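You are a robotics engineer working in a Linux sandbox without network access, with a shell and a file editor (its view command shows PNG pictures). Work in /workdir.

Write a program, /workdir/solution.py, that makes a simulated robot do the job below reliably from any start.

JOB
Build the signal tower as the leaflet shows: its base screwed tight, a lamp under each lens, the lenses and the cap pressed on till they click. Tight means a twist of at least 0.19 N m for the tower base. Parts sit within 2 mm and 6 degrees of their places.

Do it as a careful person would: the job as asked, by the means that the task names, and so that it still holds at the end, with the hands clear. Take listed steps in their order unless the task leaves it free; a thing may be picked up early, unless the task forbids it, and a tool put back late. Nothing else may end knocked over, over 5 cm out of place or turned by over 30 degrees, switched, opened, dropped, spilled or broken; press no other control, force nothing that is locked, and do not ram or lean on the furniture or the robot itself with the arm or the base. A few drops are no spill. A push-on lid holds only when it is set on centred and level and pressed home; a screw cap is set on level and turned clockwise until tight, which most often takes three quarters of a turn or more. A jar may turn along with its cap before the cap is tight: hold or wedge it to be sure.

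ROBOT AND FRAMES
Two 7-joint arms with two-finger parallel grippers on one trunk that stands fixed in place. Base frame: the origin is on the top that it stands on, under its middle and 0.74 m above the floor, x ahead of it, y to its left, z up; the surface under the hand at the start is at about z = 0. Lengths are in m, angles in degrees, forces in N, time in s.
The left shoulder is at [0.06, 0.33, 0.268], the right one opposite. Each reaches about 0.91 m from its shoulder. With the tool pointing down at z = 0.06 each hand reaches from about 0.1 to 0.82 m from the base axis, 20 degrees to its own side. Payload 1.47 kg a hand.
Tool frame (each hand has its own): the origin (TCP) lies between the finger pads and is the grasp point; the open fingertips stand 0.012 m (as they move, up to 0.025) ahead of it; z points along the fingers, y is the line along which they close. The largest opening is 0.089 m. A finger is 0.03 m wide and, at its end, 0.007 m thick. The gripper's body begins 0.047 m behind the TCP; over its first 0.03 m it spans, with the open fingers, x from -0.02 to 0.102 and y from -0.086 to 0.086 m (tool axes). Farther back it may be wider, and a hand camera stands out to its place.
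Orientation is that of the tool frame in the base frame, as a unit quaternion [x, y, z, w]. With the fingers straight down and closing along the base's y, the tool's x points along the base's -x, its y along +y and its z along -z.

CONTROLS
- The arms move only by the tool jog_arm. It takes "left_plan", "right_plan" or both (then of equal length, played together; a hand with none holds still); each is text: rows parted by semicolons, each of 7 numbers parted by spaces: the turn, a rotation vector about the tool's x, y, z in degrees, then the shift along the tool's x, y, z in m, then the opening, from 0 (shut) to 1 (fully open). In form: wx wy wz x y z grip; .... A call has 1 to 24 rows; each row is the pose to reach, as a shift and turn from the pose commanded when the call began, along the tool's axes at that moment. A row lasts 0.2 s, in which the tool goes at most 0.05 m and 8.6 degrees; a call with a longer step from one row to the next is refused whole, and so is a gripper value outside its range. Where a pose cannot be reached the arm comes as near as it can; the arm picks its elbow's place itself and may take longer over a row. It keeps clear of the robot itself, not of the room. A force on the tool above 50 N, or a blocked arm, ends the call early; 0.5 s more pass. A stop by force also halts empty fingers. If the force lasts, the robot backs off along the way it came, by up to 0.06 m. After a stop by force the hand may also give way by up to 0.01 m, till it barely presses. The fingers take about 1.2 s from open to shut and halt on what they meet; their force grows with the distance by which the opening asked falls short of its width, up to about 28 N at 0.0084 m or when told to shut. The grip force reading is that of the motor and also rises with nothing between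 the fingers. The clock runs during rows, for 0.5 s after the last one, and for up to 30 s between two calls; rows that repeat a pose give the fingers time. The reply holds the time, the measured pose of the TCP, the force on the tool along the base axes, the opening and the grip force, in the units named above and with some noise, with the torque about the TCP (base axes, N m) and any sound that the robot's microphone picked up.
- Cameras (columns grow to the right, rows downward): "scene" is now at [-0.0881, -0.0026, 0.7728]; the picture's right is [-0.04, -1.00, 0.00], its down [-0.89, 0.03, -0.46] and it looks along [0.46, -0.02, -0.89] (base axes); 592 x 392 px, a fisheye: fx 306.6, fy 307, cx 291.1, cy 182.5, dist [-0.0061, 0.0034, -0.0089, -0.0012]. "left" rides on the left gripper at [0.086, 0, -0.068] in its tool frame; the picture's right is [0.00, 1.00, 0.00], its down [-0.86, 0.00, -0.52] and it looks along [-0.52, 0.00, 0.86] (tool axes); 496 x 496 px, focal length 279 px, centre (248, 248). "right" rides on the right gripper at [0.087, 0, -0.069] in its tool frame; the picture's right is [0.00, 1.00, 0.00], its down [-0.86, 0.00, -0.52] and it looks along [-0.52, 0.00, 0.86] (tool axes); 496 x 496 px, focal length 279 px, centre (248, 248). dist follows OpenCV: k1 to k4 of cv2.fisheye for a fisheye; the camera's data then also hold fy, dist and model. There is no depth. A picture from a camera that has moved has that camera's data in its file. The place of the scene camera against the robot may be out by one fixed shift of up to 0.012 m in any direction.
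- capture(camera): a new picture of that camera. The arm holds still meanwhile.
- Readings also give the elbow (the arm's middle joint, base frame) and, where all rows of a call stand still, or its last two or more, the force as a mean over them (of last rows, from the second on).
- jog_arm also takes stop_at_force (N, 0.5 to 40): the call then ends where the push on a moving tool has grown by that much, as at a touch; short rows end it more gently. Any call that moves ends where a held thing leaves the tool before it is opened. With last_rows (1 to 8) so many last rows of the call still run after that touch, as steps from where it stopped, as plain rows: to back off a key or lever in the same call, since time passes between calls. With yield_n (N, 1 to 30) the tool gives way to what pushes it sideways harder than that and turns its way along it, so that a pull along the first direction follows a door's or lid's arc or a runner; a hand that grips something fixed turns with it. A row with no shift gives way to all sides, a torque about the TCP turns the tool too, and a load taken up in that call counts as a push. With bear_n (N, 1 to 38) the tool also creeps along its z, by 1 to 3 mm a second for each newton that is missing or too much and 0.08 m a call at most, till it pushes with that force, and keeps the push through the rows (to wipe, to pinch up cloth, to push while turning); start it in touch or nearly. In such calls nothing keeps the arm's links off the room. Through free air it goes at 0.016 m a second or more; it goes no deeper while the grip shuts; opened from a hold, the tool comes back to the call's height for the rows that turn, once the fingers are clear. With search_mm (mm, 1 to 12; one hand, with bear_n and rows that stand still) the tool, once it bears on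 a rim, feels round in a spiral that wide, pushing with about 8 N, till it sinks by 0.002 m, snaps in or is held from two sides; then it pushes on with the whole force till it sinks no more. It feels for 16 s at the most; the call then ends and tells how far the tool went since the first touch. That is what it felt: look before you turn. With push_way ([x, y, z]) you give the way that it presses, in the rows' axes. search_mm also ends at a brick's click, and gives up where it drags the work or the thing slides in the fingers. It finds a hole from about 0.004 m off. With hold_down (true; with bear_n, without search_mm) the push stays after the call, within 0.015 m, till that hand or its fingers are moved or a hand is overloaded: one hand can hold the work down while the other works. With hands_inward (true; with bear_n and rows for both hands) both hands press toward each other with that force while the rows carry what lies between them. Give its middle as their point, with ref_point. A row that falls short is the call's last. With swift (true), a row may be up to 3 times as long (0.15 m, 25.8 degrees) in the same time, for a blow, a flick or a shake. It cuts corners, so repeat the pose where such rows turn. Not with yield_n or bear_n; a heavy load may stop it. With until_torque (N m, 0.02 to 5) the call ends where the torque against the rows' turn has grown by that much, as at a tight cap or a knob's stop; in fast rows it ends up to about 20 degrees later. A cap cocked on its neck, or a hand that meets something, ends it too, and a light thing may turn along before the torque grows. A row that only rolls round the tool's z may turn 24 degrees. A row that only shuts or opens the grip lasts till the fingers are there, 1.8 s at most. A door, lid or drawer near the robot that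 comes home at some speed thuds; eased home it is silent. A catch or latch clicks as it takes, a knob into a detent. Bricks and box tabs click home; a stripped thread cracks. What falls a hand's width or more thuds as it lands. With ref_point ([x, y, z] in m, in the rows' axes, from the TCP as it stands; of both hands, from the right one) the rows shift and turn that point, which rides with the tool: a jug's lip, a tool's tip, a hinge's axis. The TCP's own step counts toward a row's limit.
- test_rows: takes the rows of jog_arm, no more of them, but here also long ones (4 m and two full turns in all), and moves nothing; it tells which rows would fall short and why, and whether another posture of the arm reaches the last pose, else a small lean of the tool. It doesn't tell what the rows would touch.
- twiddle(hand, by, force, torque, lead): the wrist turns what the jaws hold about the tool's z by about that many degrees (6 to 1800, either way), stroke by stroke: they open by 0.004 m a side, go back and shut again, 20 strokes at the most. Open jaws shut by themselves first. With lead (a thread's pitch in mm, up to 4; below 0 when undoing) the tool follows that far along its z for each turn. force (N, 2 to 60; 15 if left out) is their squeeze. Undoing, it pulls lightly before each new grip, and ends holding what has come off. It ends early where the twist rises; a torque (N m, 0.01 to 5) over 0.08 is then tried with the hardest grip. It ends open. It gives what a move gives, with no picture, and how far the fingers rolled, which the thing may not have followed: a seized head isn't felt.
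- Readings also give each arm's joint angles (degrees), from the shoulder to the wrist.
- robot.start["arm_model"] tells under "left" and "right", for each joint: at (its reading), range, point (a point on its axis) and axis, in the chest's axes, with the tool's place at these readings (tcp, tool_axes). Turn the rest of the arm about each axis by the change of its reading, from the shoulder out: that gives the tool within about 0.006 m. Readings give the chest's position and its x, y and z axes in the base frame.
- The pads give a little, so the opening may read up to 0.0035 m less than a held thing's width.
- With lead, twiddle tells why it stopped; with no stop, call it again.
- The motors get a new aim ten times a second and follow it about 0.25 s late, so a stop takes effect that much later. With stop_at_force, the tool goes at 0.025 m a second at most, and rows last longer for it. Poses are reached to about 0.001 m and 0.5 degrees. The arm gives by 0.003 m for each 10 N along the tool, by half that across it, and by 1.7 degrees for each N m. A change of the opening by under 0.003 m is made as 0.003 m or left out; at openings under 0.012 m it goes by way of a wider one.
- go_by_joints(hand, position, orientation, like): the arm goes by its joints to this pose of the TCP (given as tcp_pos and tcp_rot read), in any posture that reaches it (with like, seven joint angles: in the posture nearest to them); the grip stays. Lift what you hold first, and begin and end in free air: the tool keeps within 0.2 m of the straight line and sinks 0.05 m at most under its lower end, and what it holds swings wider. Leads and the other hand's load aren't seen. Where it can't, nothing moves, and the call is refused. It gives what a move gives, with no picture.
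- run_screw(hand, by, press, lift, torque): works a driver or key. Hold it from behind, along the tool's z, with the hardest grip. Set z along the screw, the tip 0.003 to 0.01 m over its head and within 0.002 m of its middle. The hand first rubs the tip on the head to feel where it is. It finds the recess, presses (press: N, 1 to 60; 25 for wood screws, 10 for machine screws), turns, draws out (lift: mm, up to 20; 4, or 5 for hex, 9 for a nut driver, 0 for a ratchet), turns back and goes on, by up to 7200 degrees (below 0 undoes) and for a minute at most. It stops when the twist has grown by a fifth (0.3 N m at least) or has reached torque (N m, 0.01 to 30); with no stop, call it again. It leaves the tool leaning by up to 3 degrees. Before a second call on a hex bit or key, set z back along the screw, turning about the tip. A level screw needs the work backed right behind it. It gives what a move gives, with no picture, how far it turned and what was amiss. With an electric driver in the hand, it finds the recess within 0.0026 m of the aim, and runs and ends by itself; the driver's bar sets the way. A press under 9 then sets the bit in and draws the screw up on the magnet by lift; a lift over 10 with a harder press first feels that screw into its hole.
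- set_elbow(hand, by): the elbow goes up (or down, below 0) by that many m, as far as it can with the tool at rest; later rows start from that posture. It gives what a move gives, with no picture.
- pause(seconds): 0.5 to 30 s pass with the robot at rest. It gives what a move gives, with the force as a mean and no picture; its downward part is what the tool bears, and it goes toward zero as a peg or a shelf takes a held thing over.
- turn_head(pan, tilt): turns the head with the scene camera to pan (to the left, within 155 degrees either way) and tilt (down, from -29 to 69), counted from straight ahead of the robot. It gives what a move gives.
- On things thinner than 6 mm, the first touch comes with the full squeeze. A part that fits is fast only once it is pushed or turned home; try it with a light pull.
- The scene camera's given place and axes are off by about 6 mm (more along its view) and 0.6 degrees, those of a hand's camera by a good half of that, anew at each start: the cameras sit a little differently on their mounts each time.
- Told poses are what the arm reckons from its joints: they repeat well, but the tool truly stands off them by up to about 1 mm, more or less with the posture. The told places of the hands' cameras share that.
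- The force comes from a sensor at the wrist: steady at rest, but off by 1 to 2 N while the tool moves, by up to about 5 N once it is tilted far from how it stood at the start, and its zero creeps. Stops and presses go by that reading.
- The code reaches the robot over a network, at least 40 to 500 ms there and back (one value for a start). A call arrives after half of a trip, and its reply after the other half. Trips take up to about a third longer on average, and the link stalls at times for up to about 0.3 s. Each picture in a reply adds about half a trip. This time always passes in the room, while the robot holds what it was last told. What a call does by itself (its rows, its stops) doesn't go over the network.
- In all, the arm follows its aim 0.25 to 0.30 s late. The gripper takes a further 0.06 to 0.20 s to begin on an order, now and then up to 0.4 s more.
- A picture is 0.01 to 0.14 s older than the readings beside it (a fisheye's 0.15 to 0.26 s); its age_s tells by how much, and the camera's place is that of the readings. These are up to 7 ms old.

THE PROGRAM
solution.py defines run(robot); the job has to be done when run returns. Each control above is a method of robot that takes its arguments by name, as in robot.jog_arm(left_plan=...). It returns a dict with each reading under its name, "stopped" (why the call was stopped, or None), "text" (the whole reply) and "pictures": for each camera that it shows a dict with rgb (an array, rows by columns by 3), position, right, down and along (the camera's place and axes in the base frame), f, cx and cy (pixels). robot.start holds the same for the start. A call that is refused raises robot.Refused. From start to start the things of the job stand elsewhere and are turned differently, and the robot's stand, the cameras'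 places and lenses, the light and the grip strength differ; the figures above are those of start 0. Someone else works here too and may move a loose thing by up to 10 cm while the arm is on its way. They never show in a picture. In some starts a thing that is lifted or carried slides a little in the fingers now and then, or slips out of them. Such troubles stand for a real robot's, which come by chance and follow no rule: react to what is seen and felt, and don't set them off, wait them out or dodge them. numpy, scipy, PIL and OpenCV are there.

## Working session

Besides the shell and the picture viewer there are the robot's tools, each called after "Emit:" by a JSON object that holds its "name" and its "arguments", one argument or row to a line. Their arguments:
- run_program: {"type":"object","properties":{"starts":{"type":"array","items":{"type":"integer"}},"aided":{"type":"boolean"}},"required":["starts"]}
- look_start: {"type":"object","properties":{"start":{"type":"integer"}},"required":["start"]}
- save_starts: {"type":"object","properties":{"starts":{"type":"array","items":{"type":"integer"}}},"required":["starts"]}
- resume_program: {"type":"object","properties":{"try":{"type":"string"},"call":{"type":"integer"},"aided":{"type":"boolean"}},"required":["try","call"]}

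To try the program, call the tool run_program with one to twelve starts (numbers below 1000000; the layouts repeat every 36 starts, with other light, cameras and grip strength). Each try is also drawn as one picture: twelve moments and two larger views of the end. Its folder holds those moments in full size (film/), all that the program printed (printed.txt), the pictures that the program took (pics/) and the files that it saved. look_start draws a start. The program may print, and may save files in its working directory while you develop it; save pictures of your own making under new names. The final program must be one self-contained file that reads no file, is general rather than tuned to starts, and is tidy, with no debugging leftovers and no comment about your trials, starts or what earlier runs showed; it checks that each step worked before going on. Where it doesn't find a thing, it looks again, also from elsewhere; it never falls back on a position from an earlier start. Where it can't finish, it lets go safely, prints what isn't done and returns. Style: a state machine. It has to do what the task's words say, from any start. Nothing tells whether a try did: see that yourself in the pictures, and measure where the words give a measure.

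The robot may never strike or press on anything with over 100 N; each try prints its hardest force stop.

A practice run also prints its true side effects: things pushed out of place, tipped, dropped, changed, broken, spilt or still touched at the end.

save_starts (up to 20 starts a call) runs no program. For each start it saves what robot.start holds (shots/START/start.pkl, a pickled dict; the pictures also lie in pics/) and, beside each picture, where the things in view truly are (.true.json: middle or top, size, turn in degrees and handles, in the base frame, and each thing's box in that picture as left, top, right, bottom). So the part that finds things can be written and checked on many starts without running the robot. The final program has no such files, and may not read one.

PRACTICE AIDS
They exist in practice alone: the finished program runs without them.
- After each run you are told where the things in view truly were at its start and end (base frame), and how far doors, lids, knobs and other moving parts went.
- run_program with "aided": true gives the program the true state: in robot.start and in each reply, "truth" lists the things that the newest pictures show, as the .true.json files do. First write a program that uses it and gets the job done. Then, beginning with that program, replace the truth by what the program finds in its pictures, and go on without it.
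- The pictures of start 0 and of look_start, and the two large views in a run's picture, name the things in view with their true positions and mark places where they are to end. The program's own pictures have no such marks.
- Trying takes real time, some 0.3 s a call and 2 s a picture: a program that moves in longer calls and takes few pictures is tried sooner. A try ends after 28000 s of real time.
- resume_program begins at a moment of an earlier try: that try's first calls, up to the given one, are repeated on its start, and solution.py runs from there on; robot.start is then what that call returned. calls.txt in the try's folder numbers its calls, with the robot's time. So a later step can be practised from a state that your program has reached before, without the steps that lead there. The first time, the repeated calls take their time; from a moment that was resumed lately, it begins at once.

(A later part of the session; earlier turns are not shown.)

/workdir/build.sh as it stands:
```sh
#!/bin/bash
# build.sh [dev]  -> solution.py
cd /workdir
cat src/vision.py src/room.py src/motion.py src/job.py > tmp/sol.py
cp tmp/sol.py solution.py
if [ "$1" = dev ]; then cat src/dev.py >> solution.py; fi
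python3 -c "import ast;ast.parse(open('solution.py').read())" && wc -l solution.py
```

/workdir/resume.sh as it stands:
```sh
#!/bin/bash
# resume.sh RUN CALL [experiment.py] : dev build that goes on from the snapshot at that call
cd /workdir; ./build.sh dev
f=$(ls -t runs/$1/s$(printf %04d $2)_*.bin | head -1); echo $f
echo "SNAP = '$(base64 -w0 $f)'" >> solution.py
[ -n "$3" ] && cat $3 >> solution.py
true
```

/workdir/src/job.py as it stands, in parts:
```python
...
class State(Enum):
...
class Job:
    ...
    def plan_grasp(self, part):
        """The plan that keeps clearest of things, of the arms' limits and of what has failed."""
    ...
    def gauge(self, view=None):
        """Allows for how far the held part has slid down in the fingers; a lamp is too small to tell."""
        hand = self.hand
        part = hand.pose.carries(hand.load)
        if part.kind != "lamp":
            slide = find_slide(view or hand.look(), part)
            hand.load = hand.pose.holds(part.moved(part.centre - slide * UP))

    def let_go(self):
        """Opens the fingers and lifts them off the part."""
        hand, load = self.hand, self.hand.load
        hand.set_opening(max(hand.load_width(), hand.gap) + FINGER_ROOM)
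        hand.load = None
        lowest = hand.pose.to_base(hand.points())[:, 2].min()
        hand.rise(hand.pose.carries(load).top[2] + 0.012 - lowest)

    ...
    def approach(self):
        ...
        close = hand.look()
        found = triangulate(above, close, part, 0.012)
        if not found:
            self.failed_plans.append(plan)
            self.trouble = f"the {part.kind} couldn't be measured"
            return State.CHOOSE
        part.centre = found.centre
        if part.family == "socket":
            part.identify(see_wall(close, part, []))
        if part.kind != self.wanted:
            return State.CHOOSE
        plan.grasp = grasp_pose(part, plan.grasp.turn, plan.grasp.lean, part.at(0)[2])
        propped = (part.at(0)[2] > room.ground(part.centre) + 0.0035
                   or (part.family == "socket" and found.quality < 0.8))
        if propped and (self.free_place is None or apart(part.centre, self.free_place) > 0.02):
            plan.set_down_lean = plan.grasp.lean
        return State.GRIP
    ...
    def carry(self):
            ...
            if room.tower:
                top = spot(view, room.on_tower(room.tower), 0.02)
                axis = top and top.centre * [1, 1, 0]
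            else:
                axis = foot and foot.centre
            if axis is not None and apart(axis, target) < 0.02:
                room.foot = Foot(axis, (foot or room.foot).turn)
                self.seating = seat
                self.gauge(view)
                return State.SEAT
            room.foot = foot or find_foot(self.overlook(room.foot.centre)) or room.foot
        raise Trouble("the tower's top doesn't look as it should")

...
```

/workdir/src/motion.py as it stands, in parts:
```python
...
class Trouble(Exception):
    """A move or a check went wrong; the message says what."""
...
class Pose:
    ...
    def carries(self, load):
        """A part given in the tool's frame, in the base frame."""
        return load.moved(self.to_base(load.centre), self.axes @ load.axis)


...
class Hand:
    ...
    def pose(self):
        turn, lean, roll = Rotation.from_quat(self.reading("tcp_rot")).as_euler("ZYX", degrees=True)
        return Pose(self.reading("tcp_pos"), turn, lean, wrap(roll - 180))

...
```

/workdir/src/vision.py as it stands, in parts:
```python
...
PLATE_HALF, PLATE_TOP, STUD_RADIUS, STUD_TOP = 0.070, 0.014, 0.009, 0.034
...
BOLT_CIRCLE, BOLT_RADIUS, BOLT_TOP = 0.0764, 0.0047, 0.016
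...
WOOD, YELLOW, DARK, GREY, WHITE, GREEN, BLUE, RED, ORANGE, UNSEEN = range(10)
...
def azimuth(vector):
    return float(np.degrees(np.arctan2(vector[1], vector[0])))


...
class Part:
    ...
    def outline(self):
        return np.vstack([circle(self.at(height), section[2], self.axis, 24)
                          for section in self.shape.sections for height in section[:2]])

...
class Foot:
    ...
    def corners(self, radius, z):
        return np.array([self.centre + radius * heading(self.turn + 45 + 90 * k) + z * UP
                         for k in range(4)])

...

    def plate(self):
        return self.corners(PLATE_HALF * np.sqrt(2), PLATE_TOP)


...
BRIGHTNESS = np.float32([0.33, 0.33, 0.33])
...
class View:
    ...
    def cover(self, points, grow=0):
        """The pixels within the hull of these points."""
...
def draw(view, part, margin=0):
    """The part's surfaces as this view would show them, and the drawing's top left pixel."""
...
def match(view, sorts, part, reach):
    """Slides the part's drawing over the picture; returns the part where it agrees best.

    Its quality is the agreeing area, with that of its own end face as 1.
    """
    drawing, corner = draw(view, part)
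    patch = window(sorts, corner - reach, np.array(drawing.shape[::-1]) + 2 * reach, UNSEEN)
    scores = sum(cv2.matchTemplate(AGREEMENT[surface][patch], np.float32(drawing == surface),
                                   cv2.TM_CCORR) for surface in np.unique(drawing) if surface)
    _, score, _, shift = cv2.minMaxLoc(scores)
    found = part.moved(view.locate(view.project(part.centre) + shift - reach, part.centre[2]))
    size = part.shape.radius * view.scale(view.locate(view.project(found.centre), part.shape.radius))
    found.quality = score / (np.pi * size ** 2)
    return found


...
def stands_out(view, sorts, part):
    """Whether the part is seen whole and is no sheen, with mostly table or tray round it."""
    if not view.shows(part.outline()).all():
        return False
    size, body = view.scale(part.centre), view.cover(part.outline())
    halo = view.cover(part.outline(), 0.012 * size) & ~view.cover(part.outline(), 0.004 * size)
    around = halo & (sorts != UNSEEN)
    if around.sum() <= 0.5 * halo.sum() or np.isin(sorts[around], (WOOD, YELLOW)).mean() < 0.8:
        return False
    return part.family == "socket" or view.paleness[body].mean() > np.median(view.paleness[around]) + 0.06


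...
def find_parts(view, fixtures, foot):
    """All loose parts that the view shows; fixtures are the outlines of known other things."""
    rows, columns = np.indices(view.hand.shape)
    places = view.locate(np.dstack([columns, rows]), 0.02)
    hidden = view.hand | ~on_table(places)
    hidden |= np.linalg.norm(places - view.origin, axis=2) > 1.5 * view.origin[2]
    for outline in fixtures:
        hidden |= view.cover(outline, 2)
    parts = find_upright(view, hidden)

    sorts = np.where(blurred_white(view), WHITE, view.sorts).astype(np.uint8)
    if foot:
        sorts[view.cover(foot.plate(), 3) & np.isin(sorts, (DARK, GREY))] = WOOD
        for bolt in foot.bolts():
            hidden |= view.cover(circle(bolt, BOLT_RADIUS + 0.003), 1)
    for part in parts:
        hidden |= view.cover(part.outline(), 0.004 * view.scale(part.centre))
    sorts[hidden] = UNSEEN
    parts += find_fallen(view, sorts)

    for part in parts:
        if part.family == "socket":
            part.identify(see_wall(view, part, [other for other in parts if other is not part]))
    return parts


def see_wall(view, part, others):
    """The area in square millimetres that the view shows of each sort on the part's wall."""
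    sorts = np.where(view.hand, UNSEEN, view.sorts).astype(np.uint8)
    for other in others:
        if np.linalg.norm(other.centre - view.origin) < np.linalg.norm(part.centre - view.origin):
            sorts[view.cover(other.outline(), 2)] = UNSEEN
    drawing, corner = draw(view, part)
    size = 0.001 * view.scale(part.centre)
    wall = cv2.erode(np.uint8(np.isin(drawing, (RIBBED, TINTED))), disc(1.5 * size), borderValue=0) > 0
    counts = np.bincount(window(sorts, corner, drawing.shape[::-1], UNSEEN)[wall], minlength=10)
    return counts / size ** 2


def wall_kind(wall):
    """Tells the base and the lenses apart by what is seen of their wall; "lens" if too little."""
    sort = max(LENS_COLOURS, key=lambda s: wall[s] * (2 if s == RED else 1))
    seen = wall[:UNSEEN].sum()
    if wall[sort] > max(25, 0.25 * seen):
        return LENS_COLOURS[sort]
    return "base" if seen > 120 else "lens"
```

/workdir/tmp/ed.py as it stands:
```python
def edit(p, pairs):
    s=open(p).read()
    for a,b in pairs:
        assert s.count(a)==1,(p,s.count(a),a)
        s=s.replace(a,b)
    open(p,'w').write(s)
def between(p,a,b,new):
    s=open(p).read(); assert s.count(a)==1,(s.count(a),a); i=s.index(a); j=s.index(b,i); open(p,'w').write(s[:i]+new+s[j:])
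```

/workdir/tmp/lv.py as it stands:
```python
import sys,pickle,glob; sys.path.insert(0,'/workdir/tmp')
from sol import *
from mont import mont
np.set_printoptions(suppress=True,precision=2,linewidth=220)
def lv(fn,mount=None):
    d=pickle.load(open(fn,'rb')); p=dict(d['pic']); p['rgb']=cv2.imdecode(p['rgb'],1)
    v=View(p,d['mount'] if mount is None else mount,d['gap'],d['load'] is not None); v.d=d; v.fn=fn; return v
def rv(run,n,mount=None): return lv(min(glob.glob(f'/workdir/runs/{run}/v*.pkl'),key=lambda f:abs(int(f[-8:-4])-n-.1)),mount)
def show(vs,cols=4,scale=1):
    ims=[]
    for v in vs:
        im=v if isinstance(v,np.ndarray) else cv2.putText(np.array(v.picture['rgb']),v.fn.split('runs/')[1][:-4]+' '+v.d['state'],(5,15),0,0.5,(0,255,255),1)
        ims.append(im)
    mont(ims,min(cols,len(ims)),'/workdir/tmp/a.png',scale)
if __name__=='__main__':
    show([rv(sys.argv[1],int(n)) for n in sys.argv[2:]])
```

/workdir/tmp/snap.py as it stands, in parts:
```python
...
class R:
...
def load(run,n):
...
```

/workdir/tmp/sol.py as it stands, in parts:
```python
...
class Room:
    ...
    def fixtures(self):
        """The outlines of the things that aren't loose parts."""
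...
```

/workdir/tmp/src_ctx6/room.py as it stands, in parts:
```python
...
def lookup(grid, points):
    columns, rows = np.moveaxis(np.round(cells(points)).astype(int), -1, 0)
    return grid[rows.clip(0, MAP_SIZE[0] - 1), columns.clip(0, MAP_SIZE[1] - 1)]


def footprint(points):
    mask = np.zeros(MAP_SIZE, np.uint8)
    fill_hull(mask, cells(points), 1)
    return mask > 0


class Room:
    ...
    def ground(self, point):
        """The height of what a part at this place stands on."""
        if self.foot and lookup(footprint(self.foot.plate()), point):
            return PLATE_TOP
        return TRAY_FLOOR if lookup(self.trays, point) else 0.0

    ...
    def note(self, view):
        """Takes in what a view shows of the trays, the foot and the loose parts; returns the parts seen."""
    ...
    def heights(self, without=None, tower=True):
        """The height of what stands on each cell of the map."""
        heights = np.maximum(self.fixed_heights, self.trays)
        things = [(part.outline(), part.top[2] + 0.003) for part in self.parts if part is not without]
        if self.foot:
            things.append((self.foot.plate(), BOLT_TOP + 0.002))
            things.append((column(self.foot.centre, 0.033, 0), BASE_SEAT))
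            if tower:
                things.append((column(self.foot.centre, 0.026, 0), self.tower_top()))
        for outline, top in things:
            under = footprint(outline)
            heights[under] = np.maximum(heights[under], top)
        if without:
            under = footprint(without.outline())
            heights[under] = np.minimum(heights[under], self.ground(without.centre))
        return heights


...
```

View /workdir/tmp/a.png

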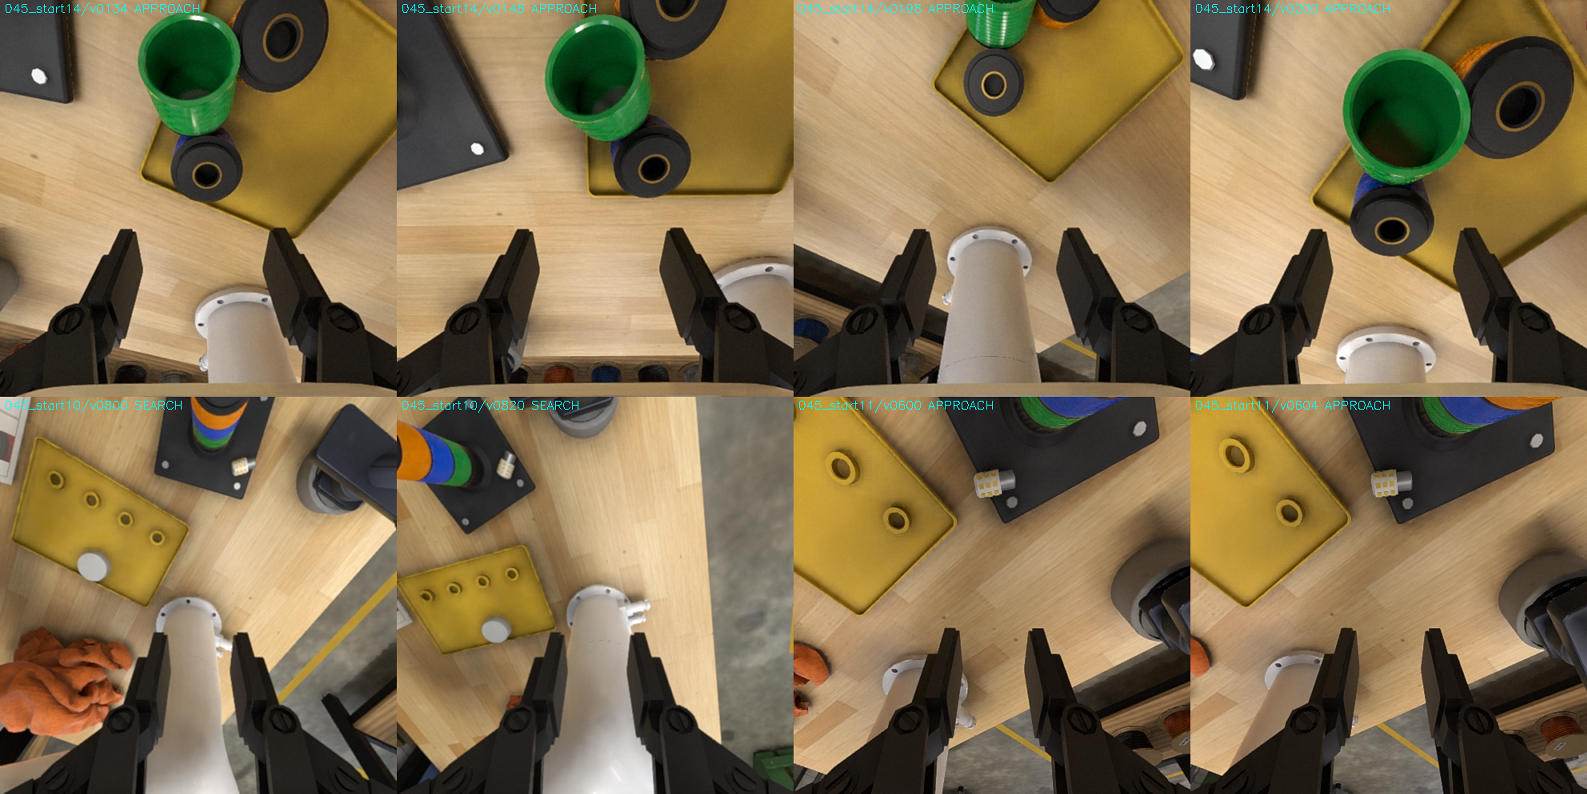

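```bash
cd /workdir && for r in 041_start5 045_start11 045_start15; do grep -B7 "TROUBLE the fingers missed" runs/$r/log.txt | grep -E "part |jog . r1 " | cut -c1-130; done; PYTHONPATH=tmp python3 - <<'E'
from ed import *
v='src/vision.py'; p='src/job.py'
between(v,'def see_wall(','    drawing, corner = draw(view, part)\n    size','''def see_wall(view, part, others=(), held=False):
    """The area in square millimetres that the view shows of each sort on the part's wall."""
    sorts = np.where(view.hand & (not held), UNSEEN, view.sorts).astype(np.uint8)
    for other in others:
        if np.linalg.norm(other.centre - view.origin) < np.linalg.norm(part.centre - view.origin):
            sorts[view.cover(other.outline(), 2)] = UNSEEN
''')
edit(v,[('''        sorts[view.cover(foot.plate(), 3) & np.isin(sorts, (DARK, GREY))] = WOOD
''','''        plate, grey = view.cover(foot.plate(), 3) & np.isin(sorts, (DARK, GREY)), view.rgb @ BRIGHTNESS
        if plate.any():
            sorts[plate & (grey < 1.6 * np.median(grey[plate]))] = WOOD
'''),
('''    return part.family == "socket" or view.paleness[body].mean() > np.median(view.paleness[around]) + 0.06
''','''    ground = np.where(np.isin(view.sorts, (DARK, GREY)), 0, view.paleness)[around]
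    return part.family == "socket" or view.paleness[body].mean() > np.median(ground) + 0.06
''')])
edit(p,[("see_wall(close, part, [])","see_wall(close, part)")])
E
./build.sh dev; cd tmp; cat > t33.py <<'E'
from lv import *
import os
from multiprocessing import Pool
KN={'tower base':'base','green lens':'green','blue lens':'blue','red lens':'red','orange lens':'orange'}
def one(run):
    out=[]
    for f in sorted(glob.glob(f'/workdir/runs/{run}/v*.pkl')):
        d=pickle.load(open(f,'rb'))
        if d['state']!='CARRY' or not d['load'] or d['load'][0] in('lamp','cap'): continue
        v=lv(f); R=Rotation.from_quat(d['rot']).as_matrix(); part=Part(d['load'][0],d['pos']+R@d['load'][1],R@d['load'][2])
        w=see_wall(v,part,held=True); out.append((run,f[-8:-4],part.kind,wall_kind(w),w))
    return out
if __name__=='__main__':
    with Pool(2) as p: R=sum(p.map(one,sys.argv[1:]),[])
    for k,s in (('base',DARK),('green',GREEN),('blue',BLUE),('orange',ORANGE),('red',RED)):
        x=np.array([r[4] for r in R if r[2]==k==r[3]]); print(k,len(x),'share',np.percentile(x[:,s]/x.sum(1),[0,5,50]),'area',x.sum(1).min())
    for r in R:
        if r[2]!=r[3]: print(r[:4],r[4].round())
E
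export OMP_NUM_THREADS=1; python3 t33.py $(ls ../runs | grep -E "^(03[5678]|04[15])_")
python3 - <<'E'
from lv import *
import snap,os
for run,ns in (('045_start11',(596,600,604,620)),('045_start10',(560,570,588))):
  for n in ns:
    snaps=sorted(int(os.path.basename(f)[1:5]) for f in glob.glob(f'/workdir/runs/{run}/s*.bin')); job=snap.load(run,max(s for s in snaps if s<n)); v=rv(run,n)
    got=[q for q in find_parts(v,job.room.fixtures(),job.room.foot) if not q.upright]
    print(run,n,v.d['state'],[(q.kind,np.round(q.centre*1000).tolist(),round(azimuth(q.axis)),round(q.quality,2),round(job.plan_grasp(q).cost)) for q in got])
E
```

```text
   part base [265.4 133.7  28. ] [0. 0. 1.] cost 3 lean 0 down 0 -> GRIP
 #67 t156 jog l r1  p[265.9 134.2  46.1] y-40 l0 F[1.2 3.8 3.6] Tz-0.01 g54.0  
   part base [264.1 131.8  28.4] [0. 0. 1.] cost 4 lean 0 down 0 -> GRIP
 #85 t195 jog l r1  p[264.5 132.6  46.5] y-10 l-0 F[1.6 3.8 3.3] Tz-0.01 g54.5  
   part base [359.7 -48.2  25. ] [0.7 0.7 0. ] cost 31 lean 30 down -60 -> GRIP
 #158 t324 jog r r1  p[366.6 -41.7  38.1] y44 l30 F[0.1 0.  0. ] Tz-0.02 g39.9  
 #82 t184 jog l r1  p[ 65.   28.8 193.2] y132 l30 F[-0.8  0.3 -0.2] Tz0.04 g0.0  
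   part base [455.2 359.3  25. ] [1.  0.3 0. ] cost 23 lean 30 down -60 -> GRIP
 #152 t364 jog l r1  p[464.5 362.1  37.7] y16 l30 F[-0.1  0.1  0.4] Tz0.01 g40.0  
1878 solution.py
base 52 share [0.93 0.94 0.98] area 682.4632536056159
green 49 share [0.61 0.99 1.  ] area 518.601968199551
blue 47 share [0.95 0.98 1.  ] area 520.9631641821662
orange 45 share [0.5  0.99 1.  ] area 522.8424568710162
red 38 share [0.83 0.87 0.99] area 537.4477302646196
('045_start14', '0206', 'green', 'blue') [  3.   0.   3.   0.   0.   0. 557.   0.   0.   0.]
045_start11 596 INSPECT [('lamp', [199.0, 73.0, 11.0], 60, np.float64(0.88), 96)]
045_start11 600 APPROACH [('lamp', [200.0, 71.0, 11.0], 56, np.float64(1.02), 193)]
045_start11 604 APPROACH [('lamp', [200.0, 71.0, 11.0], 60, np.float64(1.04), 193)]
045_start11 620 SEARCH [('lamp', [193.0, 73.0, 11.0], 56, np.float64(0.86), 96)]
045_start10 560 APPROACH [('lamp', [122.0, 57.0, 11.0], 44, np.float64(0.95), 393)]
045_start10 570 APPROACH [('lamp', [126.0, 56.0, 11.0], 44, np.float64(1.11), 380)]
045_start10 588 APPROACH [('lamp', [122.0, 57.0, 11.0], 48, np.float64(1.03), 393)]
```

```bash
cd /workdir && PYTHONPATH=tmp python3 - <<'E'
from ed import *
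r='src/room.py'; p='src/job.py'; v='src/vision.py'
edit(r,[('''            things.append((self.foot.plate(), BOLT_TOP + 0.002))
''','''            things.append((self.foot.plate(), PLATE_TOP))
''' ),
("lookup(footprint(self.foot.plate()), point):","lookup(footprint(self.foot.plate(wider=0.006)), point):")])
edit(v,[('''    def plate(self):
        return self.corners(PLATE_HALF * np.sqrt(2), PLATE_TOP)''','''    def plate(self, wider=0.0):
        return self.corners((PLATE_HALF + wider) * np.sqrt(2), PLATE_TOP)''')])
edit(p,[('''                self.gauge(view)
                return State.SEAT
''','''                self.gauge(view)
                self.check_colour(view)
                return State.SEAT
'''),
('''    def let_go(self):
''','''    def check_colour(self, view):
        """Makes sure of the held lens or base, now that nothing hides its wall."""
        load = self.hand.load
        if load.family == "socket":
            wall = see_wall(view, self.hand.pose.carries(load), held=True)
            if wall_kind(wall) not in (load.kind, "lens"):
                load.kind, load.wall = wall_kind(wall), wall
                raise Trouble(f"the {load.kind} was taken for the {self.wanted}")

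    def let_go(self):
''')])
E
./build.sh dev; cd tmp; python3 - <<'E'
from lv import *
import snap,os
for run,ns in (('045_start11',(600,620)),('045_start10',(560,570))):
  for n in ns:
    snaps=sorted(int(os.path.basename(f)[1:5]) for f in glob.glob(f'/workdir/runs/{run}/s*.bin')); job=snap.load(run,max(s for s in snaps if s<n)); v=rv(run,n)
    for q in [q for q in job.room.note(v) if not q.upright]:
        p=job.plan_grasp(q); print(run,n,np.round(q.centre*1000),round(azimuth(q.axis)),round(p.cost),p.hand.side,p.grasp.turn,p.grasp.lean,p.set_down_lean)
E
ls ../runs/045_start11/s05[89]*
```

```text
1888 solution.py
045_start11 600 [200.  70.  23.] 56 29 left 55.99999999999999 30 -60
045_start11 620 [198.  71.  23.] 56 29 left 55.99999999999999 30 -60
045_start10 560 [122.  56.  23.] 44 447 left 314.0 15 15
045_start10 570 [125.  56.  23.] 44 449 left 314.0 15 15
../runs/045_start11/s0582_CARRY.bin
../runs/045_start11/s0584_SEAT.bin
../runs/045_start11/s0587_RECOVER.bin
../runs/045_start11/s0591_INSPECT.bin
../runs/045_start11/s0596_SEARCH.bin
../runs/045_start11/s0598_APPROACH.bin
```

```bash
cd /workdir && ./resume.sh 045_start11 591
```

```text
1888 solution.py
runs/045_start11/s0591_INSPECT.bin
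```

Emit:
{"name": "resume_program", "arguments": {
  "try": "045_start11",
  "call": 591,
  "aided": true
}}

```text
start 11: the program ran to its end; ended at 1464 s after 136 calls; force stops 0; side effects: none; picture: runs/046_start11/film.png
truly, at the start (base frame, m): weighted tower foot middle [0.219, 0.004, 0.017], turned -13.0 degrees; plug-in lamp middle [0.342, 0.219, 0.02], turned 75.0 degrees; plug-in lamp middle [0.328, 0.182, 0.02], turned 103.0 degrees; plug-in lamp middle [0.421, 0.226, 0.02], turned -41.0 degrees; tower base middle [0.248, 0.218, 0.024], turned -12.0 degrees; green lens middle [0.333, -0.283, 0.026], turned 91.0 degrees; blue lens middle [0.235, -0.216, 0.026], turned -22.0 degrees; orange lens middle [0.332, -0.201, 0.026], turned 91.0 degrees; red lens middle [0.414, -0.218, 0.022], turned 152.0 degrees; tower cap middle [0.35, 0.31, 0.01], turned -44.0 degrees; signal tower leaflet middle [0.565, -0.022, 0.133], turned -91.0 degrees; lens tray middle [0.291, -0.242, 0.006], turned -89.0 degrees; box of terminals middle [0.748, -0.169, 0.215], turned -90.0 degrees; lamp tray middle [0.321, 0.2, 0.007], turned -90.0 degrees; box of crimp lugs middle [0.738, -0.015, 0.2], turned -91.0 degrees; box of wood screws middle [0.733, 0.126, 0.17], turned -91.0 degrees
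truly, at the end (base frame, m): weighted tower foot middle [0.219, 0.003, 0.017], turned -13.0 degrees; tower base middle [0.219, 0.003, 0.04], turned 63.0 degrees; green lens middle [0.219, 0.003, 0.076], turned 53.0 degrees; blue lens middle [0.219, 0.003, 0.114], turned -41.0 degrees; orange lens middle [0.219, 0.003, 0.152], turned 120.0 degrees; red lens middle [0.219, 0.003, 0.191], turned 141.0 degrees; tower cap middle [0.219, 0.003, 0.217], turned -173.0 degrees; orange work t-shirt middle [0.273, 0.519, 0.04], its own corners (two of the hem, then the upper outer ends) [[0.151, 0.522, 0.002], [0.282, 0.531, 0.002], [0.175, 0.406, 0.009], [0.187, 0.583, 0.001]], the middle of its top edge [0.388, 0.493, 0.005], 14% lying open; lens tray middle [0.291, -0.243, 0.006], turned -89.0 degrees; lamp tray middle [0.321, 0.201, 0.007], turned -90.0 degrees
The tower is built.
calls 727 time 1464.3
```

```bash
cd /workdir && ./resume.sh 045_start14 196
```

```text
1888 solution.py
runs/045_start14/s0196_APPROACH.bin
```

Emit:
{"name": "resume_program", "arguments": {
  "try": "045_start14",
  "call": 196,
  "aided": true
}}

```text
start 14: the program ran to its end; ended at 1120 s after 352 calls; force stops 0; side effects: none; picture: runs/047_start14/film.png
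truly, at the start (base frame, m): weighted tower foot middle [0.291, 0.01, 0.017], turned 105.0 degrees; plug-in lamp middle [0.397, 0.309, 0.016], turned -47.0 degrees; plug-in lamp middle [0.425, 0.223, 0.02], turned 143.0 degrees; plug-in lamp middle [0.294, 0.219, 0.02], turned 64.0 degrees; plug-in lamp middle [0.319, 0.157, 0.02], turned -64.0 degrees; tower base middle [0.155, 0.227, 0.02], turned -3.0 degrees; green lens middle [0.332, -0.261, 0.026], turned 90.0 degrees; blue lens middle [0.25, -0.179, 0.026], turned 90.0 degrees; orange lens middle [0.332, -0.179, 0.026], turned 90.0 degrees; red lens middle [0.412, -0.208, 0.022], turned -147.0 degrees; tower cap middle [0.366, 0.236, 0.014], turned 90.0 degrees; signal tower leaflet middle [0.569, -0.026, 0.133], turned -91.0 degrees; box of terminals middle [0.748, -0.169, 0.215], turned -90.0 degrees; box of crimp lugs middle [0.738, -0.015, 0.2], turned -91.0 degrees; lens tray middle [0.291, -0.22, 0.006], turned -90.0 degrees; lamp tray middle [0.321, 0.2, 0.007], turned -90.0 degrees
truly, at the end (base frame, m): weighted tower foot middle [0.291, 0.01, 0.017], turned 105.0 degrees; tower base middle [0.291, 0.01, 0.04], turned -44.0 degrees; green lens middle [0.291, 0.01, 0.076], turned 142.0 degrees; blue lens middle [0.291, 0.01, 0.114], turned 111.0 degrees; orange lens middle [0.291, 0.01, 0.152], turned 119.0 degrees; red lens middle [0.291, 0.01, 0.191], turned -147.0 degrees; tower cap middle [0.291, 0.01, 0.217], turned 99.0 degrees; orange work t-shirt middle [0.273, 0.519, 0.04], its own corners (two of the hem, then the upper outer ends) [[0.151, 0.522, 0.002], [0.282, 0.531, 0.002], [0.175, 0.406, 0.009], [0.188, 0.583, 0.001]], the middle of its top edge [0.388, 0.493, 0.005], 14%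 lying open; lens tray middle [0.291, -0.22, 0.006], turned -90.0 degrees; lamp tray middle [0.321, 0.2, 0.007], turned -90.0 degrees
#206 CARRY 2: the blue was taken for the green
The tower is built.
calls 548 time 1119.7
```

```bash
cd /workdir && ./build.sh dev
```

```text
1888 solution.py
```

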